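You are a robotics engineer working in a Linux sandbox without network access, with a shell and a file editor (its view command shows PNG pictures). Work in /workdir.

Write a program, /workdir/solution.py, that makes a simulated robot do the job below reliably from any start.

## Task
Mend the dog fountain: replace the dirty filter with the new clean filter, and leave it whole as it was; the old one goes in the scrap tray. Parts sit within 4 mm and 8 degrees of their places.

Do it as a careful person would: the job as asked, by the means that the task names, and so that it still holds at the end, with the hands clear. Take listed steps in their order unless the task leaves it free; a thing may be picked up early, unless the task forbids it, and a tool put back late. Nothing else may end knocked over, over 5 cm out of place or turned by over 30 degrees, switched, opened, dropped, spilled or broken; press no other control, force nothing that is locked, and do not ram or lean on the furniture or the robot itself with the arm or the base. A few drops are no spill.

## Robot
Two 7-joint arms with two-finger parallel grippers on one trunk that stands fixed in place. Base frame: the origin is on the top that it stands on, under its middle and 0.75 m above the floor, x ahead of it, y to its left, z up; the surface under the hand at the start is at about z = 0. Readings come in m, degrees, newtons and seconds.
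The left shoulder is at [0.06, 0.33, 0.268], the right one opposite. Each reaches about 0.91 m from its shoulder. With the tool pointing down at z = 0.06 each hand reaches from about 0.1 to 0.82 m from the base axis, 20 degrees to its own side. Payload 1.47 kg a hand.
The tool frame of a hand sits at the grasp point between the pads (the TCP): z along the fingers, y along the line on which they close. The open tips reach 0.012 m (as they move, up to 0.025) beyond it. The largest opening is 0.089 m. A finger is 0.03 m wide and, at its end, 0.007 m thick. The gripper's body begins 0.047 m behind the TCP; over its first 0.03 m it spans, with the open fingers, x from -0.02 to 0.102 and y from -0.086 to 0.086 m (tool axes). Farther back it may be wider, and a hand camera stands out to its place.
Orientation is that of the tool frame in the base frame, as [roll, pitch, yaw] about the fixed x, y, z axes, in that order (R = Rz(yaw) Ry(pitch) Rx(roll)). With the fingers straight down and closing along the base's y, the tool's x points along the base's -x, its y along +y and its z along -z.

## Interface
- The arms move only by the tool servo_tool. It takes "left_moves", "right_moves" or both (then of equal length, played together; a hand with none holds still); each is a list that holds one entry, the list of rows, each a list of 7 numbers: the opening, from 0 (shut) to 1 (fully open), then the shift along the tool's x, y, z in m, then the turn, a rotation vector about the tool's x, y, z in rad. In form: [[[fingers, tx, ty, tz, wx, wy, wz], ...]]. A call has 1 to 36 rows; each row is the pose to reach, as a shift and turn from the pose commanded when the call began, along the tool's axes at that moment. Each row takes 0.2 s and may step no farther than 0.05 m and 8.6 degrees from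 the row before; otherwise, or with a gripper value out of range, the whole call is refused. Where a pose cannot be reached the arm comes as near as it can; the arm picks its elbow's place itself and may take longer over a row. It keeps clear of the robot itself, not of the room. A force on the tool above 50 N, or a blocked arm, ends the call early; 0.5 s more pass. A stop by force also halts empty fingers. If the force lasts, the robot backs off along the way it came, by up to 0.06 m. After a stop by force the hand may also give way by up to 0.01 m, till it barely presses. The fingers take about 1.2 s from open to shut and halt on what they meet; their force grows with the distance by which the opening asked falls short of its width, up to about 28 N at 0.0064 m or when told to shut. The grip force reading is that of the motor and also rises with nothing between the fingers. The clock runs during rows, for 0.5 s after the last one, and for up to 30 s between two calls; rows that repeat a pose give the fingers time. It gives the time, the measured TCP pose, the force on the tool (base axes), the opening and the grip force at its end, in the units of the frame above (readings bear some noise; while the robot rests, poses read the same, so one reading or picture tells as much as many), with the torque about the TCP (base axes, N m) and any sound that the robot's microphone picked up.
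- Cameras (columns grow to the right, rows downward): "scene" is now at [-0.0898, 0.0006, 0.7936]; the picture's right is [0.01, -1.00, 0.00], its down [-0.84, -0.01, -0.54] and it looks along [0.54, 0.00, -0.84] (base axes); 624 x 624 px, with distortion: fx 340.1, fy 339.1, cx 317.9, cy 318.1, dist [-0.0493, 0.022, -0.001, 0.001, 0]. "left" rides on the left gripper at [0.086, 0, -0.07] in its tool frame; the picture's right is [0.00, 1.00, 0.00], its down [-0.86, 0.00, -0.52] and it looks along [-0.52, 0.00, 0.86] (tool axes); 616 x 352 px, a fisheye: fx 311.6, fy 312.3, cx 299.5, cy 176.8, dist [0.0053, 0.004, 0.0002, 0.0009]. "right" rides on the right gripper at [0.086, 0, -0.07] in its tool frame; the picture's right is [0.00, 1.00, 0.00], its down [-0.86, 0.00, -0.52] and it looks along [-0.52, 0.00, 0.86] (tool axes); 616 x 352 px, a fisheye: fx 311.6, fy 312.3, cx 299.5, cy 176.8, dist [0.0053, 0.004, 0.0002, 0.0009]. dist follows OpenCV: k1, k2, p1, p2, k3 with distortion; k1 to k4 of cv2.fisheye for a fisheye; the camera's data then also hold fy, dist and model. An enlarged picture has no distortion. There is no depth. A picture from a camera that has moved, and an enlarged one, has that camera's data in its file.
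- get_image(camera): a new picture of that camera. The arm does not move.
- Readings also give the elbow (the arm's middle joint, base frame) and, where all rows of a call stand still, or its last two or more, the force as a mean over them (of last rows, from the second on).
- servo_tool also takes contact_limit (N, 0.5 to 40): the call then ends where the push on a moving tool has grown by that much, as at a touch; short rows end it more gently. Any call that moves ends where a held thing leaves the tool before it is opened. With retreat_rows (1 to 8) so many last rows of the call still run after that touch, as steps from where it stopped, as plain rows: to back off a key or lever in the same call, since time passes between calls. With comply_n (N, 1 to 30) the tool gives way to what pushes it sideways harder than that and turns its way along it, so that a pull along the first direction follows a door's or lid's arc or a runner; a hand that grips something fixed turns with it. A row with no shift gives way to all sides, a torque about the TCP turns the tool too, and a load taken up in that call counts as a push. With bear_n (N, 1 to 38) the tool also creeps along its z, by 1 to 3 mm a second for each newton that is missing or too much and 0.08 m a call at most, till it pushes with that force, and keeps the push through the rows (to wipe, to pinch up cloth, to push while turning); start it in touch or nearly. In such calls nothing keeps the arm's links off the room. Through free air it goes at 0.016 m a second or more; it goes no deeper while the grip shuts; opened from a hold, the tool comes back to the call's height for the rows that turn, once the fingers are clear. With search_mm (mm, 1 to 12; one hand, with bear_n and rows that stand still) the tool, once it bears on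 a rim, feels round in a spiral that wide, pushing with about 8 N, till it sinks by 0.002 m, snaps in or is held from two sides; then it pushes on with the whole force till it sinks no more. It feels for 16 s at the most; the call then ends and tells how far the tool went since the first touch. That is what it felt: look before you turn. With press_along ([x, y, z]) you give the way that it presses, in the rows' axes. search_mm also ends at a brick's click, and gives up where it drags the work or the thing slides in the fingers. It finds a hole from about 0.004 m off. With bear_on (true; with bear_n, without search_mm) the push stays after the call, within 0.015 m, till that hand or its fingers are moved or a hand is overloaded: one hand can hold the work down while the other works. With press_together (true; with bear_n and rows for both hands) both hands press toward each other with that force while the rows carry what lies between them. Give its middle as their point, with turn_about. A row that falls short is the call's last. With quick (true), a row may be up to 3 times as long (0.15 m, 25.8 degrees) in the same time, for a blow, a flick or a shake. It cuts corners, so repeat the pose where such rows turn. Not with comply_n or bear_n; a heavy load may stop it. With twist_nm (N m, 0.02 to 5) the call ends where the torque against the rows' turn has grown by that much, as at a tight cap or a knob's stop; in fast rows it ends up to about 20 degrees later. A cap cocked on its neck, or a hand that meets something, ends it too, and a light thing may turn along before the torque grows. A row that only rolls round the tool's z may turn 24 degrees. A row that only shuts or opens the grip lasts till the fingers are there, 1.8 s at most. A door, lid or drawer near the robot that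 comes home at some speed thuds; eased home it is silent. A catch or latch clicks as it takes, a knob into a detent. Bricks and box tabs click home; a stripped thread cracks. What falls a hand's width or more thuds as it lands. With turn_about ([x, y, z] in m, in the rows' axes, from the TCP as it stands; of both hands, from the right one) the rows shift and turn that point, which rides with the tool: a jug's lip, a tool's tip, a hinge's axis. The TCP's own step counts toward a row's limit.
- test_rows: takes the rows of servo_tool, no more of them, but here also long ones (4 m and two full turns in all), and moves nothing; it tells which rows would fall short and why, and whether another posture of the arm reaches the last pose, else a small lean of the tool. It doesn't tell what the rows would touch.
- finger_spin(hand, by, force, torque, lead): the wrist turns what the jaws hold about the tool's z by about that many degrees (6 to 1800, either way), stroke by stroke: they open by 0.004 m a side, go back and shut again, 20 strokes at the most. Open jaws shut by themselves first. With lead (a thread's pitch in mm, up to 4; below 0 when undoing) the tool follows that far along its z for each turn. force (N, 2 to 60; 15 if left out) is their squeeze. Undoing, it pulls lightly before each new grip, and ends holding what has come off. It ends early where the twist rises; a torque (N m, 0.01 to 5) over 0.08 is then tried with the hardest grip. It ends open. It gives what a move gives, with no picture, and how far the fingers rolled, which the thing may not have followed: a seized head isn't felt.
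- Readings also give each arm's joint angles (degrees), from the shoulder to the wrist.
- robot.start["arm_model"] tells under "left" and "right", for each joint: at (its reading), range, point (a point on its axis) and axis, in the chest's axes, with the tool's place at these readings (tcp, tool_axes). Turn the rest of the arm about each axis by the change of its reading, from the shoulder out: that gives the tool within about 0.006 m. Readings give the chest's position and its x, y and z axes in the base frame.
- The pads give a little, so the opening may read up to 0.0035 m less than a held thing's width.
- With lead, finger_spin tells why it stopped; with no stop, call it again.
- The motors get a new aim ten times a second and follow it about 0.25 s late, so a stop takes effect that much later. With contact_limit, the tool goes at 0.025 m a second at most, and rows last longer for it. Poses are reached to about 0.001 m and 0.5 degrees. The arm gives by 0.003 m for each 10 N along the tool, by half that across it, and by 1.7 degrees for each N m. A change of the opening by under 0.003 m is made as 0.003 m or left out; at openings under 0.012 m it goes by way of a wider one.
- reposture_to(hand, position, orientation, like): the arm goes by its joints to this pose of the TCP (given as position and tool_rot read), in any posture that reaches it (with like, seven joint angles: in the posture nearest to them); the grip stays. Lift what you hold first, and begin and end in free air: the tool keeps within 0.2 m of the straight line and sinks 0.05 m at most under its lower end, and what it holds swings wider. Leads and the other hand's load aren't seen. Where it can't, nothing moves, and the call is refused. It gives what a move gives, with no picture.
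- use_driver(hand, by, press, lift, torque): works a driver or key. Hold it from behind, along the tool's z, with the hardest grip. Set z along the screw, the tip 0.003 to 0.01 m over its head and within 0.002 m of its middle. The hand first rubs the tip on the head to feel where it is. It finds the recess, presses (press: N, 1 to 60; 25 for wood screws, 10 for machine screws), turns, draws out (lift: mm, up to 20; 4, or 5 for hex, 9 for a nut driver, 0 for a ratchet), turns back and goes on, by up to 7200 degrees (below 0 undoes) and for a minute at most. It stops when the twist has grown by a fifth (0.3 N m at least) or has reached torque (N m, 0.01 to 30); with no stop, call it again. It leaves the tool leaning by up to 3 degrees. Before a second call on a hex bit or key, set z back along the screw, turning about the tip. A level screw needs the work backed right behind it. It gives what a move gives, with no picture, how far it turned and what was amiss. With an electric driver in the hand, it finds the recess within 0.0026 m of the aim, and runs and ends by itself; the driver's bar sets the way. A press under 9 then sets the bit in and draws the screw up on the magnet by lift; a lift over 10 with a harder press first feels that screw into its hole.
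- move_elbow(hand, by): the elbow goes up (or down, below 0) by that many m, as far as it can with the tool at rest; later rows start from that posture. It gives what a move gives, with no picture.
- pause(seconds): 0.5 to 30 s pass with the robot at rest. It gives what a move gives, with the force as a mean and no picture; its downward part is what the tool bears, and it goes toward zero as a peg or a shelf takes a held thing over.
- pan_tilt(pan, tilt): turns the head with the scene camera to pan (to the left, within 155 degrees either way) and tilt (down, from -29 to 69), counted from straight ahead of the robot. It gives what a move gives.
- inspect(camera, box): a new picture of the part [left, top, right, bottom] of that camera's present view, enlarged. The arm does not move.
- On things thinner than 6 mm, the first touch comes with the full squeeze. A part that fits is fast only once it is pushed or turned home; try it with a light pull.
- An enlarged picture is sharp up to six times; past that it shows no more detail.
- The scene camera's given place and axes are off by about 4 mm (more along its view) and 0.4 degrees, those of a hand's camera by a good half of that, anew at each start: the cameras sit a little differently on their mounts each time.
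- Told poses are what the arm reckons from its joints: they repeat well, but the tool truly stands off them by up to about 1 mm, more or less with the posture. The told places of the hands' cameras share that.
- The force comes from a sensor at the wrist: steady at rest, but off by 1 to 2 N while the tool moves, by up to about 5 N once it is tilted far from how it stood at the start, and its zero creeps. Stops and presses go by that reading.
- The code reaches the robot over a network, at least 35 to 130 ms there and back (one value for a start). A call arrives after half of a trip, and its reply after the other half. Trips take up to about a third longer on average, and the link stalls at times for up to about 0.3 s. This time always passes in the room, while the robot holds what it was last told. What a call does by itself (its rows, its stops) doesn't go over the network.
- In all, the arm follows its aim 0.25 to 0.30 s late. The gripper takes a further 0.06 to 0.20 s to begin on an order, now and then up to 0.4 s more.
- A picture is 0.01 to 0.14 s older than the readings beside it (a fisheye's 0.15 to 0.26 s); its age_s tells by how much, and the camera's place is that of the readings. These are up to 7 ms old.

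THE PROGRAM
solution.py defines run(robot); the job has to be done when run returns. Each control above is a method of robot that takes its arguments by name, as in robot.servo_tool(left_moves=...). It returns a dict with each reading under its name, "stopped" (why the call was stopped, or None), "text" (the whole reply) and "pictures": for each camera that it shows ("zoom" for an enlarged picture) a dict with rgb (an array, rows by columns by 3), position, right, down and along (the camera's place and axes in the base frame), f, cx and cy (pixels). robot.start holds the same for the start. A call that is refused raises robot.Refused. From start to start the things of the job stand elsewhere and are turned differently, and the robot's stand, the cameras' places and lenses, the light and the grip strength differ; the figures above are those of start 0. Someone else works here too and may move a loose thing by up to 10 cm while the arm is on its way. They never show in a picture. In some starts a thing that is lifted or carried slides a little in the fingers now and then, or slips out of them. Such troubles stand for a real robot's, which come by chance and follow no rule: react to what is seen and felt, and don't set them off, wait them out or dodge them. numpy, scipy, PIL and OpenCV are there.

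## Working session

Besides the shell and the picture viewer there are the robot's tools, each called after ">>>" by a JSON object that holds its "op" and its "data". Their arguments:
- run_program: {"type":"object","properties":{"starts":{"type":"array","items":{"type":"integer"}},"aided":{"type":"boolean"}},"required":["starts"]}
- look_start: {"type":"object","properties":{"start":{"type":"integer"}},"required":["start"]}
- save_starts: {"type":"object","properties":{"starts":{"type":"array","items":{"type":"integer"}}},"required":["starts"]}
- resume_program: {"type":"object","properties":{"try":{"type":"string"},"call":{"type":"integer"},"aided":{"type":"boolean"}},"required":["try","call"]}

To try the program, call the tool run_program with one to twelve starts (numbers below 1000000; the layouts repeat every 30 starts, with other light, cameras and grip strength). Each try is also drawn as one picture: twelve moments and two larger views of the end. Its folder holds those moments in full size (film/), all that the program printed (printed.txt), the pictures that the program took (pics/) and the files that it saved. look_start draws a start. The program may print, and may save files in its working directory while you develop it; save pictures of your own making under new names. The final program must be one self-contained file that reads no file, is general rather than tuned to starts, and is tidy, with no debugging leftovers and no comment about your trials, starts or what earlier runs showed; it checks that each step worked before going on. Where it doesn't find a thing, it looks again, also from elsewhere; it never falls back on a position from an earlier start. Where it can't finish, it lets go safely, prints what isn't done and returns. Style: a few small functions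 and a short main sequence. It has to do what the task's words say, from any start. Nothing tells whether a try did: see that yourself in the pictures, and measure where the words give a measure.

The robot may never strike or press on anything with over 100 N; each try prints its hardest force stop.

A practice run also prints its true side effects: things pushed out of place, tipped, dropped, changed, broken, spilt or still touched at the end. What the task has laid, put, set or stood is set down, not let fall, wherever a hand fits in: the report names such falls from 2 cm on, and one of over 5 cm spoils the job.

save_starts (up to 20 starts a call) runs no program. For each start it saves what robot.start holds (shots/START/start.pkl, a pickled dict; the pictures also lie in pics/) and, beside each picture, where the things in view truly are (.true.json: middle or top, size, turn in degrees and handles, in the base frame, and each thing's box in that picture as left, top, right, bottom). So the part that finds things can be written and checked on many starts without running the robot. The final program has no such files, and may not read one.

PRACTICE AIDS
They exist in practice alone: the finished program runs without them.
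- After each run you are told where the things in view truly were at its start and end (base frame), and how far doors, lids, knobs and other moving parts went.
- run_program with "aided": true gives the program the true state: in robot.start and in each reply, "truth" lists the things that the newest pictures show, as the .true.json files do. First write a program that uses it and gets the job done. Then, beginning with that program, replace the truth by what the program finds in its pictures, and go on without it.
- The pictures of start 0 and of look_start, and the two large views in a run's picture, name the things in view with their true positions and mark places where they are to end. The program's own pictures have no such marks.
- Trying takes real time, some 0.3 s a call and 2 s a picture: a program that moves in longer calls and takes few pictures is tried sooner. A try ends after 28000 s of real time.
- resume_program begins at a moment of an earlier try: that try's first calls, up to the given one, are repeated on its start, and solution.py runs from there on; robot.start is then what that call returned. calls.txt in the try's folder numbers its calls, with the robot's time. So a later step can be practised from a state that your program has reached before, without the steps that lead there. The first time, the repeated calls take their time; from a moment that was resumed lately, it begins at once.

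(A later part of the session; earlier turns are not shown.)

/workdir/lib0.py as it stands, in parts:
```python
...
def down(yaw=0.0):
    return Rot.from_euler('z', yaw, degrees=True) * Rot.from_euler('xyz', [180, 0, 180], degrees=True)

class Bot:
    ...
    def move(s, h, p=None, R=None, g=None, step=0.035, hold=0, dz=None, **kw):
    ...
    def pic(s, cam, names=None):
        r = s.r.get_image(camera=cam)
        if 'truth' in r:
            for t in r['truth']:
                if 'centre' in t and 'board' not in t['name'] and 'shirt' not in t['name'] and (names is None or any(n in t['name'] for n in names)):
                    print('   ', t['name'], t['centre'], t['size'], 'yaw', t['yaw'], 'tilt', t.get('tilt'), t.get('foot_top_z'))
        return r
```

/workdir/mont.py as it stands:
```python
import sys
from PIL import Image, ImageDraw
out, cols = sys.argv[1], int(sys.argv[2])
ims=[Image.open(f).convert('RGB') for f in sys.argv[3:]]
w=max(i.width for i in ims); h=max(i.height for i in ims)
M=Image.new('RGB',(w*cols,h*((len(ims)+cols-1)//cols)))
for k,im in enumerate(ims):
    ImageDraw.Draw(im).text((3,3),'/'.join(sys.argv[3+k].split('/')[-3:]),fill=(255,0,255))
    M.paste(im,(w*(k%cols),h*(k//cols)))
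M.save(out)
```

```bash
cd /workdir; grep -v 'clean filter\|scrap tray' runs/005_start0/printed.txt | cut -c1-170 | head -70; P=runs/005_start0/pics; ls $P/*.png | xargs -n1 basename | tr '\n' ' '; python3 mont.py pics/a.png 2 $(ls $P/*right.png | sed -n '2,7p')
```

```text
2.6 l [0.3006, 0.4205, 0.3499] [-179.9, 0.0, -180.0] F [0.3, -0.2, -0.1] T [0.03, 0.03, 0.0] w 0.0888 gf 0.1  
4.2 r [0.3362, 0.0003, 0.2501] [-179.9, 0.0, -180.0] F [0.1, 0.2, -0.4] T [-0.01, 0.01, -0.01] w 0.0709 gf 0.0  
6.0 r [0.3362, -0.0003, 0.1849] [-180.0, 0.0, -180.0] F [-0.2, -0.1, 0.0] T [0.02, -0.02, 0.0] w 0.0709 gf 0.1  
8.0 r [0.3362, -0.0001, 0.1853] [-180.0, 0.0, -180.0] F [-0.2, -0.1, 0.1] T [0.03, -0.02, 0.0] w 0.0502 gf 27.4  
    drinking dish [0.336, 0.0, 0.114] [0.194, 0.194, 0.02] yaw -90.0 tilt 0 [0.104, 0.124]
    spout tube [0.336, 0.0, 0.144] [0.024, 0.024, 0.04] yaw -90.0 tilt 0 [0.124, 0.164]
    spout head [0.336, 0.0, 0.166] [0.05, 0.05, 0.023] yaw -90.0 tilt 0 [0.154, 0.178]
    dog fountain [0.336, 0.0, 0.077] [0.184, 0.184, 0.142] yaw -90.0 tilt 0 [0.006, 0.148]
9.0 r [0.3361, -0.0001, 0.1853] [-180.0, 0.0, -180.0] F [0.9, 1.2, -5.1] T [0.06, -0.03, 0.0] w 0.0502 gf 26.9  
10.1 r [0.3361, -0.0002, 0.1853] [-180.0, 0.0, -180.0] F [1.9, 2.6, -9.6] T [0.12, -0.09, 0.01] w 0.0502 gf 27.3  
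11.1 r [0.3357, -0.0006, 0.1855] [-180.0, 0.0, -180.0] F [2.5, 3.1, -12.5] T [0.11, -0.06, 0.0] w 0.0502 gf 27.0  
12.1 r [0.336, 0.0001, 0.193] [-180.0, 0.0, -180.0] F [0.2, 0.0, -0.5] T [0.01, 0.04, 0.0] w 0.0502 gf 27.2  ['heard: pop']
13.1 r [0.336, 0.0002, 0.1948] [-180.0, 0.0, -180.0] F [0.1, -0.4, -0.3] T [0.06, 0.02, 0.0] w 0.0502 gf 27.8  
14.1 r [0.3362, 0.0, 0.1966] [-180.0, 0.0, -180.0] F [0.2, -0.2, 0.0] T [0.02, 0.03, 0.0] w 0.0502 gf 27.7  
15.1 r [0.3361, 0.0001, 0.1986] [-180.0, 0.0, -180.0] F [0.0, -0.2, -0.1] T [0.03, 0.0, 0.0] w 0.0502 gf 27.9  
16.1 r [0.336, -0.0003, 0.2013] [-180.0, 0.0, -180.0] F [-0.1, 0.1, -0.4] T [-0.02, -0.01, 0.0] w 0.0502 gf 27.3  
17.1 r [0.3359, -0.0003, 0.241] [-180.0, 0.0, -180.0] F [0.0, 0.0, -0.5] T [0.0, 0.01, 0.0] w 0.0502 gf 27.5  
    drinking dish [0.336, 0.0, 0.114] [0.194, 0.194, 0.02] yaw -90.0 tilt 0 [0.104, 0.124]
    spout tube [0.336, 0.0, 0.2] [0.024, 0.024, 0.04] yaw -90.0 tilt 0 [0.18, 0.22]
    spout head [0.336, 0.0, 0.222] [0.05, 0.05, 0.023] yaw -90.0 tilt 0 [0.21, 0.233]
    dog fountain [0.336, 0.0, 0.077] [0.184, 0.184, 0.142] yaw -90.0 tilt 0 [0.006, 0.148]
    drinking dish [0.336, 0.0, 0.114] [0.194, 0.194, 0.02] yaw -90.0 tilt 0 [0.104, 0.124]
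    spout tube [0.336, 0.0, 0.2] [0.024, 0.024, 0.04] yaw -90.0 tilt 0 [0.18, 0.22]
    spout head [0.336, 0.0, 0.222] [0.05, 0.05, 0.023] yaw -90.0 tilt 0 [0.21, 0.234]
    dog fountain [0.336, 0.0, 0.077] [0.184, 0.184, 0.142] yaw -90.0 tilt 0 [0.006, 0.148]
20.0 r [0.2208, -0.1603, 0.2406] [-180.0, 0.0, -180.0] F [-0.4, 0.2, -0.4] T [-0.03, -0.05, 0.0] w 0.0502 gf 27.7  
22.7 r [0.2246, -0.1553, 0.0628] [179.4, 0.6, -180.0] F [-2.0, -1.9, 27.3] T [0.03, 0.01, 0.0] w 0.0495 gf 27.4  
23.7 r [0.2245, -0.1554, 0.0629] [179.5, 0.4, -179.9] F [-1.4, -1.0, 2.8] T [0.01, 0.03, 0.01] w 0.0488 gf 26.0 stopped in row 2 (right hand): the force on the tool chang
25.9 r [0.2244, -0.1553, 0.0617] [179.5, 0.4, -179.9] F [-0.1, -0.2, 0.0] T [0.02, -0.01, 0.0] w 0.0713 gf 0.1  
26.9 r [0.2237, -0.1563, 0.1225] [179.3, 0.6, -179.9] F [0.0, 0.0, 0.0] T [0.02, -0.02, 0.01] w 0.0713 gf 0.0  
    drinking dish [0.336, 0.0, 0.114] [0.194, 0.194, 0.02] yaw -90.0 tilt 0 [0.104, 0.124]
    spout tube [0.22, -0.16, 0.026] [0.024, 0.024, 0.04] yaw -90.0 tilt 0 [0.006, 0.046]
    spout head [0.22, -0.16, 0.048] [0.05, 0.05, 0.023] yaw -90.0 tilt 0 [0.036, 0.059]
    dog fountain [0.336, 0.0, 0.077] [0.184, 0.184, 0.142] yaw -90.0 tilt 0 [0.006, 0.148]
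28.4 r [0.2223, -0.1576, 0.2397] [179.4, 0.5, -179.9] F [0.0, 0.0, -0.2] T [0.01, -0.01, 0.0] w 0.0713 gf 0.1  
30.3 r [0.3387, 0.0028, 0.2319] [179.5, 0.5, -179.9] F [0.0, -0.3, -0.1] T [0.05, 0.0, 0.0] w 0.0485 gf 0.1  
    drinking dish [0.336, 0.0, 0.114] [0.194, 0.194, 0.02] yaw -90.0 tilt 0 [0.104, 0.124]
    spout tube [0.22, -0.16, 0.026] [0.024, 0.024, 0.04] yaw -90.0 tilt 0 [0.006, 0.046]
    spout head [0.22, -0.16, 0.048] [0.05, 0.05, 0.023] yaw -90.0 tilt 0 [0.036, 0.059]
    dog fountain [0.336, 0.0, 0.077] [0.184, 0.184, 0.142] yaw -90.0 tilt 0 [0.006, 0.148]
32.3 r [0.3389, 0.003, 0.1602] [179.4, 0.5, -179.9] F [-0.2, -0.1, 0.0] T [0.01, -0.03, 0.01] w 0.0485 gf 0.1  
    drinking dish [0.336, 0.0, 0.114] [0.194, 0.194, 0.02] yaw -90.0 tilt 0 [0.104, 0.124]
    spout tube [0.22, -0.16, 0.026] [0.024, 0.024, 0.04] yaw -90.0 tilt 0 [0.006, 0.046]
    spout head [0.22, -0.16, 0.048] [0.05, 0.05, 0.023] yaw -90.0 tilt 0 [0.036, 0.059]
    dog fountain [0.336, 0.0, 0.077] [0.184, 0.184, 0.142] yaw -90.0 tilt 0 [0.006, 0.148]
34.0 r [0.3389, -0.0001, 0.1599] [179.7, 0.3, 179.9] F [-1.4, -6.9, 2.3] T [-0.13, 0.03, 0.0] w 0.0119 gf 27.9  
    drinking dish [0.336, 0.0, 0.114] [0.194, 0.194, 0.02] yaw -90.0 tilt 0 [0.104, 0.124]
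    spout tube [0.22, -0.16, 0.026] [0.024, 0.024, 0.04] yaw -90.0 tilt 0 [0.006, 0.046]
    spout head [0.22, -0.16, 0.048] [0.05, 0.05, 0.023] yaw -90.0 tilt 0 [0.036, 0.059]
    dog fountain [0.336, 0.0, 0.077] [0.184, 0.184, 0.142] yaw -90.0 tilt 0 [0.006, 0.148]
35.1 r [0.3389, 0.0, 0.1599] [179.7, 0.3, 179.9] F [-0.1, -5.0, -1.4] T [-0.06, 0.01, 0.01] w 0.0119 gf 28.1  
36.1 r [0.3389, 0.0, 0.1599] [179.7, 0.3, 179.9] F [1.6, -3.2, -5.7] T [0.01, 0.0, 0.0] w 0.0119 gf 27.7  
37.1 r [0.3389, 0.0, 0.1599] [179.8, 0.3, 179.9] F [3.1, -1.4, -9.4] T [0.0, 0.01, -0.01] w 0.0119 gf 27.7  
38.1 r [0.3387, 0.0, 0.16] [179.8, 0.4, 179.9] F [3.9, 0.1, -13.4] T [0.07, -0.13, -0.01] w 0.0119 gf 27.5  
39.1 r [0.3375, 0.0001, 0.1609] [179.9, 0.4, 180.0] F [2.8, 0.3, -16.1] T [0.06, -0.15, -0.01] w 0.0119 gf 27.6  
40.1 r [0.3381, 0.0014, 0.1638] [179.7, 0.3, -179.9] F [-0.1, -0.1, -19.3] T [0.0, -0.04, 0.0] w 0.0119 gf 28.3  
41.5 r [0.3394, 0.0037, 0.1745] [179.3, 0.6, -179.9] F [-0.2, -0.2, -0.1] T [0.03, -0.03, 0.01] w 0.0 gf 20.3 stopped in row 2 (right hand): the held thing left the tool;
42.1 r [0.3393, 0.0034, 0.1765] [179.4, 0.5, -179.9] F [-0.1, -0.1, 0.0] T [0.02, 0.0, 0.0] w 0.0 gf 21.4 stopped in row 1 (right hand): the held thing left the tool; the
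43.1 r [0.3391, 0.0032, 0.1782] [179.4, 0.5, -179.9] F [0.1, -0.1, 0.1] T [0.01, 0.02, 0.0] w 0.0 gf 21.2  
44.1 r [0.3391, 0.0034, 0.1805] [179.4, 0.5, -179.9] F [0.1, -0.2, 0.0] T [0.02, 0.02, 0.0] w 0.0 gf 21.3  
45.1 r [0.3391, 0.0035, 0.1824] [179.4, 0.5, -179.9] F [0.0, 0.1, 0.0] T [-0.01, 0.0, 0.01] w 0.0 gf 21.6  
46.1 r [0.3393, 0.0033, 0.1844] [179.4, 0.5, -179.9] F [0.1, -0.2, 0.0] T [0.03, 0.01, 0.0] w 0.0 gf 21.2  
47.1 r [0.3392, 0.0033, 0.1862] [179.4, 0.5, -179.9] F [0.0, -0.1, -0.1] T [0.01, 0.0, 0.0] w 0.0 gf 21.1  
48.2 r [0.3395, 0.0035, 0.1882] [179.4, 0.5, -179.9] F [0.1, 0.0, -0.1] T [0.0, 0.02, 0.0] w 0.0 gf 21.3  
49.2 r [0.339, 0.0023, 0.2279] [179.4, 0.5, -179.9] F [-0.1, -0.2, -0.4] T [0.03, -0.01, 0.01] w 0.0 gf 21.0  
    drinking dish [0.336, 0.002, 0.114] [0.194, 0.194, 0.02] yaw -90.0 tilt 0 [0.104, 0.124]
    spout tube [0.22, -0.16, 0.026] [0.024, 0.024, 0.04] yaw -90.0 tilt 0 [0.006, 0.046]
    spout head [0.22, -0.16, 0.048] [0.05, 0.05, 0.023] yaw -90.0 tilt 0 [0.036, 0.059]
    dog fountain [0.336, 0.002, 0.077] [0.184, 0.184, 0.142] yaw -90.0 tilt 0 [0.006, 0.148]
    drinking dish [0.336, 0.002, 0.114] [0.194, 0.194, 0.02] yaw -90.0 tilt 0 [0.104, 0.124]
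000_left.png 000_right.png 000_scene.png 006_right.png 018_right.png 019_scene.png 020_zoom.png 027_right.png 031_right.png 033_right.png 036_right.png 054_right.png 055_scene.png 056_zoom.png 
```

View /workdir/pics/a.png

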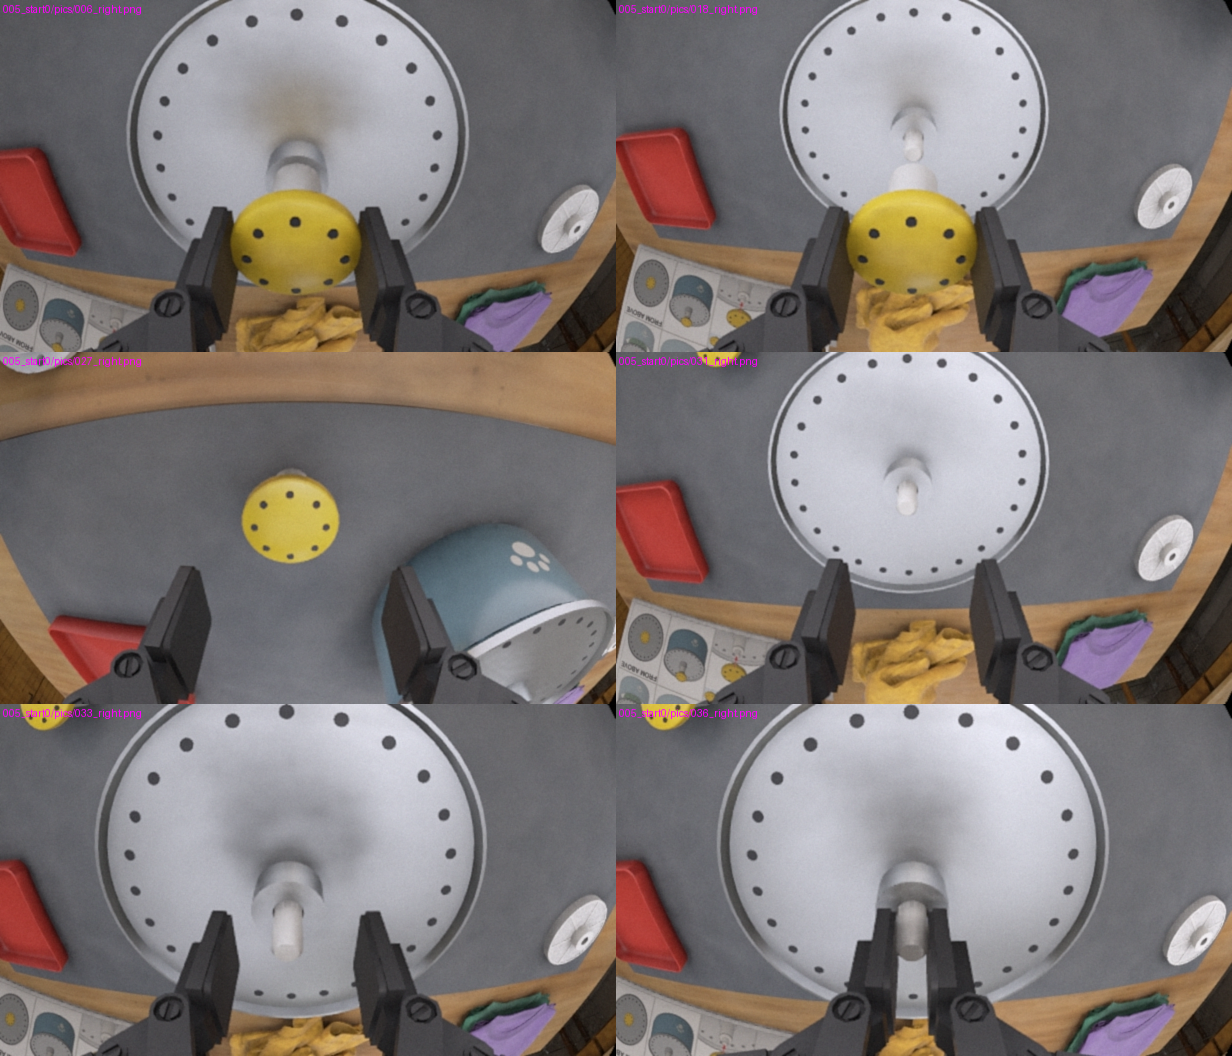

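```bash
cd /workdir; cat lib0.py > solution.py; cat >> solution.py <<'EOF'

def run(robot):
    b = Bot(robot)
    T = {t['name']: t for t in robot.start['truth']}
    c = np.array(T['drinking dish']['centre']); c[2]=0
    b.move('left', c+[-0.03, 0.40, 0.35], down())
    h='right'
    b.move(h, c+[0, 0.0, 0.25], down(), g=0.8)
    b.move(h, c+[0, 0.0, 0.183], down(), step=0.02, hold=2)
    b.move(h, g=0)
    for k in range(25):
        r = b.move(h, dz=0.001)
        if 'heard' in r['text'] or r['stopped']: break
        if r[h+'_position'][2] > 0.186: break
    b.move(h, dz=0.003)
    b.pic(h, ['spout','fountain'])
    b.move(h, c+[0,0,0.188], hold=1)
    for k in range(22):
        r = b.move(h, dz=-0.001)
        if r[h+'_wrist_force'][2] > 33: break
    b.pic(h, ['spout','fountain'])
    b.move(h, c+[0,0,0.183], hold=1)
    b.move(h, g=0.8)
    b.move(h, dz=0.03)
    b.pic(h, ['spout','fountain'])
EOF
```

```text
(no output)
```

>>> {"op": "run_program", "data": {"starts": [0,1,2,3,4,5], "aided": true}}

```text
start 0: the program ran to its end; ended at 38 s after 38 calls; force stops 0; side effects: none; picture: runs/006_start0/film.png
truly, at the start (base frame, m): clean filter middle [0.47, 0.377, 0.019], turned 171.0 degrees; drinking dish middle [0.336, 0.0, 0.114], turned -90.0 degrees; spout tube middle [0.336, 0.0, 0.144], turned -90.0 degrees; spout head middle [0.336, 0.0, 0.166], turned -90.0 degrees; fountain scrap top [0.436, -0.36, 0.01], turned -90.0 degrees; dog fountain middle [0.336, 0.0, 0.077], turned -90.0 degrees; grey work board middle [0.366, 0.0, 0.003], turned -90.0 degrees; scrap tray middle [0.436, -0.36, 0.019], turned -90.0 degrees
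truly, at the end (base frame, m): clean filter middle [0.47, 0.377, 0.019], turned 171.0 degrees; drinking dish middle [0.336, 0.0, 0.114], turned -90.0 degrees; spout tube middle [0.336, 0.0, 0.144], turned -90.0 degrees; spout head middle [0.336, 0.0, 0.166], turned -90.0 degrees; fountain scrap top [0.436, -0.36, 0.01], turned -90.0 degrees; dog fountain middle [0.336, 0.0, 0.077], turned -90.0 degrees; grey work board middle [0.366, 0.0, 0.003], turned -90.0 degrees; yellow t-shirt middle [0.692, -0.009, 0.032], its own corners (two of the hem, then the upper outer ends) [[0.771, -0.005, 0.001], [0.699, -0.013, 0.001], [0.643, 0.089, 0.001], [0.747, -0.086, 0.001]], the middle of its top edge [0.608, 0.013, 0.005], 21% lying open; scrap tray middle [0.436, -0.36, 0.019], turned -90.0 degrees
 0.0502 gf 27.4  
23.4 r [0.3364, 0.0004, 0.1844] [179.8, 0.2, 180.0] F [-0.7, -1.0, 8.8] T [-0.03, -0.01, 0.0] w 0.0502 gf 28.0  
24.3 r [0.3364, 0.0004, 0.1844] [179.8, 0.2, 180.0] F [-1.0, -1.8, 10.5] T [-0.05, 0.03, 0.0] w 0.0502 gf 28.0  
25.1 r [0.3365, 0.0005, 0.1843] [179.8, 0.2, 180.0] F [-1.6, -2.7, 12.6] T [-0.07, 0.05, 0.01] w 0.0502 gf 27.4  
25.9 r [0.3365, 0.0005, 0.1842] [179.8, 0.1, 180.0] F [-2.0, -3.3, 14.5] T [-0.13, 0.09, 0.0] w 0.0502 gf 28.0  
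26.7 r [0.3361, 0.0001, 0.1832] [179.9, 0.1, 180.0] F [-3.6, -4.6, 15.4] T [-0.19, 0.11, 0.0] w 0.0502 gf 27.7  ['heard: snap']
27.5 r [0.3361, 0.0002, 0.1832] [-180.0, 0.1, 180.0] F [-5.6, -7.1, 18.2] T [-0.2, 0.1, -0.01] w 0.0502 gf 27.4  
28.3 r [0.3362, 0.0002, 0.1832] [-180.0, 0.1, 180.0] F [-6.4, -8.0, 20.2] T [-0.23, 0.1, 0.0] w 0.0502 gf 27.5  
29.1 r [0.3362, 0.0003, 0.1832] [-180.0, 0.1, 180.0] F [-6.8, -8.9, 22.3] T [-0.26, 0.15, 0.0] w 0.0502 gf 28.1  
30.0 r [0.3362, 0.0003, 0.1832] [179.9, 0.1, 180.0] F [-7.2, -7.6, 23.2] T [-0.27, 0.15, -0.02] w 0.0502 gf 27.3  
30.8 r [0.3363, 0.0004, 0.1832] [-180.0, 0.1, 180.0] F [-8.2, -10.6, 25.9] T [-0.29, 0.16, 0.0] w 0.0502 gf 27.8  
31.6 r [0.3363, 0.0004, 0.1832] [179.9, 0.2, 180.0] F [-6.5, -8.8, 26.5] T [-0.33, 0.15, 0.01] w 0.0502 gf 26.8  
32.4 r [0.3363, 0.0005, 0.1832] [179.9, 0.3, 180.0] F [-7.0, -9.5, 28.5] T [-0.34, 0.16, 0.0] w 0.0502 gf 28.2  
33.2 r [0.3364, 0.0005, 0.1831] [179.9, 0.3, 180.0] F [-7.9, -10.4, 30.2] T [-0.34, 0.14, 0.01] w 0.0502 gf 28.0  
34.0 r [0.3366, 0.0007, 0.1823] [179.8, 0.3, 180.0] F [-8.0, -11.0, 30.9] T [-0.31, 0.13, 0.0] w 0.0495 gf 27.8  
    spout tube [0.336, 0.0, 0.144] [0.024, 0.024, 0.04] yaw -90.0 tilt 0 [0.124, 0.164]
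    spout head [0.336, 0.001, 0.166] [0.05, 0.05, 0.023] yaw -90.0 tilt 0 [0.154, 0.178]
    dog fountain [0.336, 0.0, 0.077] [0.184, 0.184, 0.142] yaw -90.0 tilt 0 [0.006, 0.148]
35.1 r [0.3364, 0.0004, 0.1823] [179.8, 0.2, 180.0] F [2.5, 2.6, -2.1] T [0.11, -0.06, 0.0] w 0.0495 gf 27.1  
37.1 r [0.3364, 0.0005, 0.1823] [179.8, 0.2, 180.0] F [-0.2, -0.2, -0.1] T [0.03, -0.02, 0.01] w 0.0709 gf 0.1  
38.0 r [0.3359, -0.0002, 0.2125] [180.0, 0.1, -180.0] F [-0.2, 0.2, -0.3] T [-0.04, -0.03, -0.01] w 0.0709 gf 0.0  
    spout tube [0.336, 0.0, 0.144] [0.024, 0.024, 0.04] yaw -90.0 tilt 0 [0.124, 0.164]
    spout head [0.336, 0.0, 0.166] [0.05, 0.05, 0.023] yaw -90.0 tilt 0 [0.154, 0.178]
    dog fountain [0.336, 0.0, 0.077] [0.184, 0.184, 0.142] yaw -90.0 tilt 0 [0.006, 0.148]

start 1: the program ran to its end; ended at 35 s after 37 calls; force stops 0; side effects: none; picture: runs/006_start1/film.png
truly, at the start (base frame, m): clean filter middle [0.413, 0.394, 0.019], turned -54.0 degrees; drinking dish middle [0.336, 0.0, 0.114], turned -90.0 degrees; spout tube middle [0.336, 0.0, 0.144], turned -90.0 degrees; spout head middle [0.336, 0.0, 0.166], turned -90.0 degrees; fountain scrap top [0.436, -0.36, 0.01], turned -90.0 degrees; dog fountain middle [0.336, 0.0, 0.077], turned -90.0 degrees; grey work board middle [0.366, 0.0, 0.003], turned -90.0 degrees; scrap tray middle [0.436, -0.36, 0.019], turned -90.0 degrees
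truly, at the end (base frame, m): clean filter middle [0.413, 0.394, 0.019], turned -54.0 degrees; drinking dish middle [0.336, 0.001, 0.114], turned -90.0 degrees; spout tube middle [0.336, 0.001, 0.144], turned -90.0 degrees; spout head middle [0.336, 0.001, 0.166], turned -90.0 degrees; fountain scrap top [0.436, -0.36, 0.01], turned -90.0 degrees; dog fountain middle [0.336, 0.001, 0.077], turned -90.0 degrees; grey work board middle [0.366, 0.0, 0.003], turned -90.0 degrees; yellow t-shirt middle [0.692, -0.009, 0.032], its own corners (two of the hem, then the upper outer ends) [[0.771, -0.005, 0.001], [0.699, -0.013, 0.001], [0.643, 0.089, 0.001], [0.747, -0.086, 0.001]], the middle of its top edge [0.608, 0.013, 0.005], 21% lying open; scrap tray middle [0.436, -0.36, 0.019], turned -90.0 degrees

21.4 r [0.3365, 0.0006, 0.1842] [180.0, 0.0, 179.9] F [-2.9, -3.8, 10.7] T [-0.13, 0.08, 0.0] w 0.0497 gf 27.6  
22.2 r [0.3366, 0.0007, 0.1842] [180.0, 0.0, 179.9] F [-3.6, -4.7, 12.7] T [-0.15, 0.09, -0.01] w 0.0497 gf 28.3  
22.9 r [0.3366, 0.0007, 0.1841] [180.0, 0.1, 179.9] F [-2.4, -5.0, 14.0] T [-0.19, 0.06, 0.0] w 0.0497 gf 27.5  
23.7 r [0.3367, 0.0007, 0.184] [180.0, 0.1, 179.9] F [-2.7, -5.6, 15.8] T [-0.21, 0.08, 0.0] w 0.0497 gf 27.5  
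24.5 r [0.3362, 0.0002, 0.1828] [180.0, 0.1, 180.0] F [-4.5, -6.0, 16.7] T [-0.23, 0.07, -0.02] w 0.0497 gf 27.6  ['heard: snap']
25.3 r [0.3362, 0.0003, 0.1828] [-179.9, 0.1, 180.0] F [-5.9, -7.4, 18.7] T [-0.24, 0.09, -0.01] w 0.0497 gf 28.0  
26.0 r [0.3363, 0.0003, 0.1828] [-179.9, 0.1, 180.0] F [-6.5, -8.3, 20.8] T [-0.27, 0.12, -0.01] w 0.0497 gf 28.1  
26.8 r [0.3363, 0.0004, 0.1828] [-179.9, 0.1, 180.0] F [-7.1, -9.0, 22.7] T [-0.32, 0.12, 0.0] w 0.0497 gf 28.6  
27.6 r [0.3364, 0.0005, 0.1828] [-179.9, 0.1, 180.0] F [-7.7, -9.9, 24.7] T [-0.33, 0.14, 0.0] w 0.0497 gf 27.5  
28.4 r [0.3364, 0.0005, 0.1828] [-179.9, 0.1, 179.9] F [-6.4, -10.0, 25.9] T [-0.38, 0.13, 0.02] w 0.0497 gf 27.7  
29.1 r [0.3364, 0.0006, 0.1827] [-179.9, 0.2, 179.9] F [-7.0, -10.9, 27.8] T [-0.4, 0.14, 0.01] w 0.0497 gf 27.5  
29.9 r [0.3365, 0.0007, 0.1827] [-179.9, 0.2, 179.9] F [-7.6, -11.8, 29.8] T [-0.41, 0.14, 0.01] w 0.0497 gf 27.6  
30.7 r [0.3366, 0.0007, 0.1824] [-180.0, 0.2, 179.9] F [-8.2, -12.4, 31.1] T [-0.42, 0.13, 0.0] w 0.0497 gf 27.8  
31.4 r [0.3368, 0.0007, 0.1823] [-180.0, 0.2, 179.9] F [-8.2, -12.5, 31.1] T [-0.4, 0.13, -0.01] w 0.0497 gf 28.3  
    spout tube [0.336, 0.001, 0.144] [0.024, 0.024, 0.04] yaw -90.0 tilt 0 [0.124, 0.164]
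    spout head [0.337, 0.001, 0.166] [0.05, 0.05, 0.023] yaw -90.0 tilt 0 [0.154, 0.178]
    dog fountain [0.336, 0.001, 0.077] [0.184, 0.184, 0.142] yaw -90.0 tilt 0 [0.006, 0.148]
32.5 r [0.3366, 0.0004, 0.1824] [179.9, 0.2, 180.0] F [2.9, 1.0, -1.9] T [0.09, -0.12, 0.01] w 0.0497 gf 27.5  
33.8 r [0.3358, 0.0006, 0.1833] [179.9, 0.2, 180.0] F [-0.1, -0.2, 0.2] T [0.02, -0.02, 0.01] w 0.0707 gf 0.0  
34.6 r [0.3357, -0.0002, 0.2133] [179.8, 0.2, 179.9] F [0.1, -0.2, 0.2] T [0.04, 0.0, 0.01] w 0.0707 gf 0.0  
    spout tube [0.336, 0.001, 0.144] [0.024, 0.024, 0.04] yaw -90.0 tilt 0 [0.124, 0.164]
    spout head [0.336, 0.001, 0.166] [0.05, 0.05, 0.023] yaw -90.0 tilt 0 [0.154, 0.177]
    dog fountain [0.336, 0.001, 0.077] [0.184, 0.184, 0.142] yaw -90.0 tilt 0 [0.006, 0.148]

start 2: the program ran to its end; ended at 36 s after 38 calls; force stops 0; side effects: none; picture: runs/006_start2/film.png
truly, at the start (base frame, m): clean filter middle [0.481, 0.44, 0.019], turned 125.0 degrees; drinking dish middle [0.336, 0.05, 0.114], turned -90.0 degrees; spout tube middle [0.336, 0.05, 0.144], turned -90.0 degrees; spout head middle [0.336, 0.05, 0.166], turned -90.0 degrees; fountain scrap top [0.436, -0.31, 0.01], turned -90.0 degrees; dog fountain middle [0.336, 0.05, 0.077], turned -90.0 degrees; scrap tray middle [0.436, -0.31, 0.019], turned -90.0 degrees; grey work board middle [0.366, 0.05, 0.003], turned -90.0 degrees
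truly, at the end (base frame, m): clean filter middle [0.481, 0.44, 0.019], turned 125.0 degrees; drinking dish middle [0.336, 0.05, 0.114], turned -90.0 degrees; spout tube middle [0.336, 0.05, 0.144], turned -90.0 degrees; spout head middle [0.336, 0.051, 0.166], turned -90.0 degrees; fountain scrap top [0.436, -0.31, 0.01], turned -90.0 degrees; dog fountain middle [0.336, 0.05, 0.077], turned -90.0 degrees; grey work board middle [0.366, 0.05, 0.003], turned -90.0 degrees; yellow t-shirt middle [0.692, 0.041, 0.032], its own corners (two of the hem, then the upper outer ends) [[0.771, 0.045, 0.001], [0.699, 0.037, 0.001], [0.643, 0.139, 0.001], [0.747, -0.036, 0.001]], the middle of its top edge [0.608, 0.063, 0.005], 21% lying open; scrap tray middle [0.436, -0.31, 0.019], turned -90.0 degrees
 gf 27.1  
21.8 r [0.3364, 0.0504, 0.1841] [180.0, 0.1, -180.0] F [-1.0, -2.8, 9.3] T [-0.12, 0.03, 0.01] w 0.0496 gf 27.5  
22.6 r [0.3365, 0.0505, 0.1841] [-179.9, -0.1, -180.0] F [-2.6, -4.1, 11.8] T [-0.16, 0.14, 0.0] w 0.0499 gf 27.2  
23.5 r [0.3365, 0.0504, 0.184] [179.8, 0.1, -180.0] F [-1.5, -2.8, 12.2] T [-0.09, 0.11, 0.0] w 0.0499 gf 27.6  
24.3 r [0.336, 0.0499, 0.1828] [-179.9, -0.1, 180.0] F [-3.3, -5.8, 14.2] T [-0.19, 0.12, 0.0] w 0.0496 gf 27.6  ['heard: snap']
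25.1 r [0.3361, 0.0499, 0.1828] [-179.9, 0.0, 180.0] F [-4.4, -6.1, 15.9] T [-0.22, 0.13, -0.01] w 0.0496 gf 27.0  
25.9 r [0.3361, 0.0499, 0.1828] [-179.9, 0.0, 180.0] F [-4.9, -6.8, 17.7] T [-0.26, 0.16, -0.01] w 0.0499 gf 27.4  
26.7 r [0.3361, 0.05, 0.1828] [-179.9, 0.0, 180.0] F [-5.7, -7.6, 19.6] T [-0.29, 0.15, -0.01] w 0.0499 gf 27.2  
27.6 r [0.3362, 0.05, 0.1828] [-179.9, 0.0, 180.0] F [-6.4, -8.5, 21.4] T [-0.32, 0.14, -0.01] w 0.0499 gf 27.4  
28.4 r [0.3362, 0.0501, 0.1828] [-179.9, 0.0, 180.0] F [-6.9, -9.2, 23.2] T [-0.35, 0.18, 0.0] w 0.0499 gf 27.8  
29.2 r [0.3363, 0.0502, 0.1828] [-179.9, 0.0, 180.0] F [-7.5, -10.1, 25.1] T [-0.38, 0.19, 0.0] w 0.0499 gf 27.5  
30.0 r [0.3364, 0.0503, 0.1828] [-179.9, 0.0, 180.0] F [-8.2, -11.0, 26.8] T [-0.4, 0.2, 0.0] w 0.0499 gf 27.5  
30.8 r [0.3364, 0.0503, 0.1828] [180.0, 0.1, 180.0] F [-8.5, -9.7, 28.0] T [-0.41, 0.2, -0.02] w 0.0499 gf 27.4  
31.6 r [0.3365, 0.0503, 0.1827] [179.9, 0.1, 180.0] F [-9.0, -10.4, 29.6] T [-0.4, 0.19, 0.0] w 0.0499 gf 27.7  
32.4 r [0.3366, 0.0507, 0.1823] [179.9, 0.1, 180.0] F [-9.1, -10.9, 30.5] T [-0.38, 0.22, -0.01] w 0.0496 gf 27.7  
    spout tube [0.336, 0.051, 0.144] [0.024, 0.024, 0.04] yaw -90.0 tilt 0 [0.124, 0.164]
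    spout head [0.337, 0.051, 0.166] [0.05, 0.05, 0.023] yaw -90.0 tilt 0 [0.154, 0.178]
    dog fountain [0.336, 0.05, 0.077] [0.184, 0.184, 0.142] yaw -90.0 tilt 0 [0.006, 0.148]
33.5 r [0.3364, 0.0504, 0.1823] [179.7, 0.1, -180.0] F [2.1, 3.2, -0.2] T [0.09, -0.05, 0.0] w 0.0496 gf 27.8  
35.0 r [0.3357, 0.0496, 0.1831] [-179.8, 0.2, 180.0] F [0.0, 0.0, -0.2] T [0.0, 0.0, 0.01] w 0.0708 gf 0.0  
35.8 r [0.3357, 0.0497, 0.2125] [179.9, 0.0, 180.0] F [0.1, 0.1, -0.3] T [-0.01, 0.01, 0.0] w 0.0708 gf 0.1  
    spout tube [0.336, 0.05, 0.144] [0.024, 0.024, 0.04] yaw -90.0 tilt 0 [0.124, 0.164]
    spout head [0.336, 0.051, 0.166] [0.05, 0.05, 0.023] yaw -90.0 tilt 0 [0.154, 0.178]
    dog fountain [0.336, 0.05, 0.077] [0.184, 0.184, 0.142] yaw -90.0 tilt 0 [0.006, 0.148]

start 3: the program ran to its end; ended at 35 s after 39 calls; force stops 0; side effects: none; picture: runs/006_start3/film.png
truly, at the start (base frame, m): clean filter middle [0.442, 0.268, 0.019], turned -34.0 degrees; drinking dish middle [0.336, 0.0, 0.114], turned -90.0 degrees; spout tube middle [0.336, 0.0, 0.144], turned -90.0 degrees; spout head middle [0.336, 0.0, 0.166], turned -90.0 degrees; fountain scrap top [0.436, -0.36, 0.01], turned -90.0 degrees; dog fountain middle [0.336, 0.0, 0.077], turned -90.0 degrees; grey work board middle [0.366, 0.0, 0.003], turned -90.0 degrees; scrap tray middle [0.436, -0.36, 0.019], turned -90.0 degrees
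truly, at the end (base frame, m): clean filter middle [0.442, 0.268, 0.019], turned -34.0 degrees; drinking dish middle [0.337, 0.001, 0.114], turned -90.0 degrees; spout tube middle [0.337, 0.001, 0.144], turned -90.0 degrees; spout head middle [0.337, 0.001, 0.166], turned -90.0 degrees; fountain scrap top [0.436, -0.36, 0.01], turned -90.0 degrees; dog fountain middle [0.337, 0.001, 0.077], turned -90.0 degrees; grey work board middle [0.366, 0.0, 0.003], turned -90.0 degrees; yellow t-shirt middle [0.692, -0.009, 0.032], its own corners (two of the hem, then the upper outer ends) [[0.771, -0.005, 0.001], [0.699, -0.013, 0.001], [0.643, 0.089, 0.001], [0.747, -0.086, 0.001]], the middle of its top edge [0.608, 0.013, 0.005], 21% lying open; scrap tray middle [0.436, -0.36, 0.019], turned -90.0 degrees
0] w 0.05 gf 27.3  
20.7 r [0.3368, 0.0006, 0.1847] [-179.8, 0.2, 179.9] F [-2.2, -6.2, 7.2] T [-0.28, 0.07, -0.01] w 0.05 gf 27.3  
21.5 r [0.3369, 0.0007, 0.1846] [-179.7, 0.1, 179.8] F [-3.1, -8.6, 9.7] T [-0.35, 0.09, -0.01] w 0.05 gf 27.1  
22.3 r [0.3369, 0.0008, 0.1845] [-179.7, 0.1, 179.8] F [-3.2, -8.6, 9.6] T [-0.35, 0.08, -0.01] w 0.05 gf 27.1  
23.1 r [0.337, 0.0007, 0.1844] [-179.8, 0.2, 179.9] F [-3.4, -7.8, 10.9] T [-0.3, 0.11, -0.01] w 0.05 gf 27.9  
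23.9 r [0.3371, 0.0007, 0.1844] [-179.8, 0.1, 179.9] F [-3.9, -8.3, 12.8] T [-0.33, 0.12, -0.02] w 0.05 gf 27.2  
24.6 r [0.3373, 0.0007, 0.1841] [-179.8, 0.1, 179.9] F [-4.4, -9.0, 14.7] T [-0.38, 0.15, -0.02] w 0.05 gf 27.5  
25.4 r [0.3363, 0.0002, 0.1833] [-179.8, 0.1, 179.9] F [-7.3, -11.4, 16.4] T [-0.39, 0.13, -0.02] w 0.05 gf 26.9  ['heard: snap']
26.2 r [0.3363, 0.0003, 0.1833] [-179.8, 0.1, 179.9] F [-6.5, -12.4, 17.9] T [-0.4, 0.08, 0.01] w 0.05 gf 27.6  
27.0 r [0.3363, 0.0004, 0.1833] [-179.8, 0.2, 179.8] F [-6.9, -13.1, 19.7] T [-0.44, 0.09, 0.01] w 0.05 gf 27.6  
27.8 r [0.3364, 0.0006, 0.1833] [-179.8, 0.2, 179.8] F [-7.7, -14.2, 21.9] T [-0.46, 0.11, 0.0] w 0.05 gf 27.6  
28.5 r [0.3364, 0.0007, 0.1832] [-179.8, 0.2, 179.8] F [-8.3, -15.0, 23.8] T [-0.49, 0.12, 0.0] w 0.05 gf 27.4  
29.3 r [0.3365, 0.0005, 0.1831] [-179.8, 0.2, 179.8] F [-9.0, -15.8, 25.7] T [-0.51, 0.12, 0.0] w 0.05 gf 27.6  
30.2 r [0.3365, 0.0005, 0.1831] [-179.8, 0.2, 179.8] F [-9.1, -14.4, 26.9] T [-0.54, 0.13, -0.02] w 0.05 gf 27.8  
31.0 r [0.3366, 0.0006, 0.1831] [-179.8, 0.3, 179.8] F [-9.8, -15.3, 28.9] T [-0.56, 0.12, -0.02] w 0.05 gf 27.4  
    spout tube [0.337, 0.001, 0.144] [0.024, 0.024, 0.04] yaw -90.0 tilt 0 [0.124, 0.164]
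    spout head [0.337, 0.002, 0.166] [0.05, 0.05, 0.023] yaw -90.0 tilt 1 [0.154, 0.178]
    dog fountain [0.337, 0.001, 0.077] [0.184, 0.184, 0.142] yaw -90.0 tilt 0 [0.006, 0.148]
32.0 r [0.3364, 0.0003, 0.1831] [180.0, 0.3, 179.9] F [2.6, 0.2, -3.1] T [-0.04, -0.09, 0.01] w 0.05 gf 27.5  
33.6 r [0.3364, 0.0004, 0.1831] [-179.9, 0.3, 179.9] F [0.1, 0.1, -0.2] T [-0.02, 0.02, 0.0] w 0.0712 gf 0.0  
34.6 r [0.3356, -0.0, 0.2131] [180.0, -0.2, 179.9] F [0.1, -0.3, -0.7] T [0.04, 0.03, 0.0] w 0.0712 gf 0.0  
    spout tube [0.337, 0.001, 0.144] [0.024, 0.024, 0.04] yaw -90.0 tilt 0 [0.124, 0.164]
    spout head [0.337, 0.001, 0.166] [0.05, 0.05, 0.023] yaw -90.0 tilt 1 [0.154, 0.178]
    dog fountain [0.337, 0.001, 0.077] [0.184, 0.184, 0.142] yaw -90.0 tilt 0 [0.006, 0.148]

start 4: the program ran to its end; ended at 44 s after 43 calls; force stops 0; side effects: none; picture: runs/006_start4/film.png
truly, at the start (base frame, m): clean filter middle [0.427, 0.332, 0.019], turned 140.0 degrees; drinking dish middle [0.336, 0.1, 0.114], turned -90.0 degrees; spout tube middle [0.336, 0.1, 0.144], turned -90.0 degrees; spout head middle [0.336, 0.1, 0.166], turned -90.0 degrees; fountain scrap top [0.436, -0.26, 0.01], turned -90.0 degrees; dog fountain middle [0.336, 0.1, 0.077], turned -90.0 degrees; grey work board middle [0.366, 0.1, 0.003], turned -90.0 degrees; scrap tray middle [0.436, -0.26, 0.019], turned -90.0 degrees
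truly, at the end (base frame, m): clean filter middle [0.427, 0.332, 0.019], turned 140.0 degrees; drinking dish middle [0.336, 0.101, 0.114], turned -90.0 degrees; spout tube middle [0.336, 0.101, 0.144], turned -90.0 degrees; spout head middle [0.336, 0.101, 0.166], turned -90.0 degrees; fountain scrap top [0.436, -0.26, 0.01], turned -90.0 degrees; dog fountain middle [0.336, 0.101, 0.077], turned -90.0 degrees; grey work board middle [0.366, 0.1, 0.003], turned -90.0 degrees; yellow t-shirt middle [0.692, 0.091, 0.032], its own corners (two of the hem, then the upper outer ends) [[0.771, 0.095, 0.001], [0.699, 0.087, 0.001], [0.643, 0.189, 0.001], [0.747, 0.014, 0.001]], the middle of its top edge [0.608, 0.113, 0.005], 21% lying open; scrap tray middle [0.436, -0.26, 0.019], turned -90.0 degrees
r [0.3363, 0.1005, 0.1877] [-179.8, 0.0, -179.9] F [-4.0, -6.8, 14.6] T [-0.2, 0.15, 0.01] w 0.0496 gf 27.7  
30.4 r [0.3364, 0.1006, 0.1874] [-179.8, 0.0, -179.9] F [-4.5, -7.2, 15.7] T [-0.22, 0.13, 0.01] w 0.0501 gf 27.7  
31.2 r [0.3366, 0.1006, 0.187] [-179.8, 0.0, -179.9] F [-4.9, -8.1, 17.4] T [-0.23, 0.17, 0.01] w 0.0501 gf 27.5  
32.0 r [0.3366, 0.1006, 0.1869] [-179.9, 0.1, 180.0] F [-3.9, -8.3, 18.8] T [-0.25, 0.14, 0.01] w 0.0501 gf 27.7  
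32.8 r [0.3366, 0.1007, 0.1865] [-179.9, 0.1, 180.0] F [-4.3, -8.9, 20.1] T [-0.24, 0.13, 0.01] w 0.0501 gf 27.7  
33.6 r [0.3367, 0.1007, 0.1865] [-179.9, 0.1, 180.0] F [-4.3, -9.2, 20.7] T [-0.25, 0.15, 0.01] w 0.0501 gf 27.5  
34.5 r [0.3365, 0.1004, 0.1828] [-179.9, 0.1, 180.0] F [-3.8, -8.1, 16.7] T [-0.21, 0.08, 0.0] w 0.0496 gf 27.5  ['heard: snap']
35.3 r [0.3365, 0.1004, 0.1828] [-179.9, 0.2, 180.0] F [-4.0, -8.3, 17.5] T [-0.21, 0.06, 0.0] w 0.0496 gf 27.6  
36.1 r [0.3365, 0.1005, 0.1828] [-179.9, 0.2, 180.0] F [-4.3, -9.0, 19.2] T [-0.24, 0.09, 0.0] w 0.0501 gf 27.8  
36.9 r [0.3365, 0.1006, 0.1828] [-179.9, 0.2, 180.0] F [-5.0, -9.8, 20.9] T [-0.29, 0.07, 0.01] w 0.0501 gf 28.1  
37.8 r [0.3366, 0.1006, 0.1828] [-179.9, 0.3, 180.0] F [-5.5, -10.7, 22.6] T [-0.29, 0.07, 0.0] w 0.0501 gf 28.0  
38.6 r [0.3366, 0.1006, 0.1827] [-180.0, 0.3, 180.0] F [-5.5, -9.3, 23.6] T [-0.32, 0.09, -0.02] w 0.0501 gf 27.9  
39.4 r [0.3366, 0.1007, 0.1827] [-180.0, 0.3, 180.0] F [-6.0, -10.1, 25.2] T [-0.35, 0.09, -0.01] w 0.0501 gf 28.2  
40.2 r [0.3366, 0.1008, 0.1827] [180.0, 0.4, -180.0] F [-6.5, -10.8, 27.0] T [-0.39, 0.08, 0.0] w 0.0501 gf 27.8  
    spout tube [0.336, 0.101, 0.144] [0.024, 0.024, 0.04] yaw -90.0 tilt 0 [0.124, 0.164]
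    spout head [0.337, 0.101, 0.166] [0.05, 0.05, 0.023] yaw -90.0 tilt 1 [0.154, 0.178]
    dog fountain [0.336, 0.101, 0.077] [0.184, 0.184, 0.142] yaw -90.0 tilt 0 [0.006, 0.148]
41.3 r [0.3365, 0.1005, 0.1827] [-180.0, 0.2, -179.9] F [1.9, 1.9, 0.1] T [0.02, -0.09, 0.01] w 0.0496 gf 27.2  
42.6 r [0.3361, 0.0997, 0.1832] [-180.0, 0.2, 180.0] F [0.1, 0.1, 0.2] T [-0.01, 0.02, -0.01] w 0.0708 gf 0.1  
43.4 r [0.336, 0.1, 0.2125] [-180.0, 0.1, -179.9] F [0.3, 0.1, -0.2] T [-0.02, 0.05, -0.01] w 0.0708 gf 0.0  
    spout tube [0.336, 0.101, 0.144] [0.024, 0.024, 0.04] yaw -90.0 tilt 0 [0.124, 0.164]
    spout head [0.336, 0.101, 0.166] [0.05, 0.05, 0.023] yaw -90.0 tilt 0 [0.154, 0.178]
    dog fountain [0.336, 0.101, 0.077] [0.184, 0.184, 0.142] yaw -90.0 tilt 0 [0.006, 0.148]

start 5: the program ran to its end; ended at 37 s after 38 calls; force stops 0; side effects: none; picture: runs/006_start5/film.png
truly, at the start (base frame, m): clean filter middle [0.363, 0.373, 0.019], turned 158.0 degrees; drinking dish middle [0.336, 0.0, 0.114], turned -90.0 degrees; spout tube middle [0.336, 0.0, 0.144], turned -90.0 degrees; spout head middle [0.336, 0.0, 0.166], turned -90.0 degrees; fountain scrap top [0.436, -0.36, 0.01], turned -90.0 degrees; dog fountain middle [0.336, 0.0, 0.077], turned -90.0 degrees; grey work board middle [0.366, 0.0, 0.003], turned -90.0 degrees
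truly, at the end (base frame, m): clean filter middle [0.363, 0.373, 0.019], turned 158.0 degrees; drinking dish middle [0.336, 0.0, 0.114], turned -90.0 degrees; spout tube middle [0.336, 0.0, 0.144], turned -90.0 degrees; spout head middle [0.336, 0.001, 0.166], turned -90.0 degrees; fountain scrap top [0.436, -0.36, 0.01], turned -90.0 degrees; dog fountain middle [0.336, 0.0, 0.077], turned -90.0 degrees; grey work board middle [0.366, 0.0, 0.003], turned -90.0 degrees; yellow t-shirt middle [0.692, -0.009, 0.032], its own corners (two of the hem, then the upper outer ends) [[0.771, -0.005, 0.001], [0.699, -0.013, 0.001], [0.643, 0.089, 0.001], [0.747, -0.086, 0.001]], the middle of its top edge [0.608, 0.013, 0.005], 21% lying open; scrap tray middle [0.436, -0.36, 0.019], turned -90.0 degrees
6.9  
23.2 r [0.3362, 0.0004, 0.1842] [180.0, 0.0, 179.9] F [-2.7, -3.7, 10.2] T [-0.15, 0.1, -0.02] w 0.0498 gf 26.9  
24.0 r [0.3362, 0.0003, 0.1842] [179.8, 0.1, 179.9] F [-1.5, -2.2, 10.8] T [-0.09, 0.03, -0.01] w 0.0498 gf 27.5  
24.8 r [0.3362, 0.0004, 0.1841] [179.9, 0.1, 179.9] F [-2.1, -4.6, 13.4] T [-0.16, 0.07, -0.01] w 0.0498 gf 27.5  
25.6 r [0.3363, 0.0004, 0.1841] [179.8, 0.1, 179.9] F [-2.6, -3.6, 14.6] T [-0.17, 0.08, -0.01] w 0.0498 gf 27.6  
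26.4 r [0.3364, 0.0005, 0.184] [180.0, 0.1, 179.9] F [-3.3, -6.1, 17.2] T [-0.25, 0.12, -0.01] w 0.0498 gf 27.2  
27.1 r [0.3361, 0.0001, 0.1828] [180.0, 0.1, 179.9] F [-4.9, -6.0, 17.6] T [-0.23, 0.05, -0.02] w 0.0498 gf 27.8  ['heard: snap']
27.9 r [0.3362, 0.0002, 0.1828] [180.0, 0.1, 179.9] F [-6.7, -8.0, 20.1] T [-0.26, 0.09, -0.02] w 0.0498 gf 27.4  
28.7 r [0.3363, 0.0003, 0.1828] [180.0, 0.1, 179.9] F [-7.5, -8.9, 22.0] T [-0.29, 0.1, -0.02] w 0.0498 gf 27.2  
29.5 r [0.3362, 0.0004, 0.1828] [180.0, 0.2, 179.9] F [-6.2, -8.9, 23.4] T [-0.36, 0.09, 0.0] w 0.0498 gf 27.5  
30.3 r [0.3363, 0.0004, 0.1828] [180.0, 0.2, 179.9] F [-6.7, -9.8, 25.3] T [-0.38, 0.11, 0.0] w 0.0498 gf 27.9  
31.1 r [0.3363, 0.0005, 0.1827] [-179.9, 0.2, 179.9] F [-7.4, -10.6, 27.2] T [-0.41, 0.12, 0.0] w 0.0498 gf 27.4  
31.8 r [0.3364, 0.0006, 0.1827] [-179.9, 0.2, 179.9] F [-8.2, -11.3, 29.1] T [-0.43, 0.11, 0.0] w 0.0498 gf 27.4  
32.6 r [0.3365, 0.0006, 0.1825] [-180.0, 0.3, 179.9] F [-8.7, -12.2, 30.4] T [-0.41, 0.12, -0.02] w 0.0498 gf 27.9  
33.4 r [0.3367, 0.0006, 0.1819] [179.8, 0.3, 179.9] F [-8.5, -10.8, 30.7] T [-0.34, 0.12, -0.03] w 0.0498 gf 27.6  
    spout tube [0.336, 0.001, 0.144] [0.024, 0.024, 0.04] yaw -90.0 tilt 0 [0.124, 0.164]
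    spout head [0.337, 0.001, 0.166] [0.05, 0.05, 0.023] yaw -90.0 tilt 0 [0.154, 0.178]
    dog fountain [0.336, 0.0, 0.077] [0.184, 0.184, 0.142] yaw -90.0 tilt 0 [0.006, 0.148]
34.5 r [0.3365, 0.0003, 0.1819] [179.7, 0.2, 179.9] F [3.1, 3.7, -3.0] T [0.16, -0.11, -0.02] w 0.0498 gf 27.5  
36.2 r [0.3366, 0.0004, 0.1819] [179.7, 0.1, 179.9] F [0.0, -0.1, 0.0] T [0.0, 0.0, -0.01] w 0.0707 gf 0.1  
37.2 r [0.3358, -0.0003, 0.2126] [179.8, 0.0, 179.9] F [-0.1, 0.1, -0.2] T [-0.01, -0.02, 0.0] w 0.0707 gf 0.1  
    spout tube [0.336, 0.0, 0.144] [0.024, 0.024, 0.04] yaw -90.0 tilt 0 [0.124, 0.164]
    spout head [0.336, 0.001, 0.166] [0.05, 0.05, 0.023] yaw -90.0 tilt 0 [0.154, 0.177]
    dog fountain [0.336, 0.0, 0.077] [0.184, 0.184, 0.142] yaw -90.0 tilt 0 [0.006, 0.148]
```

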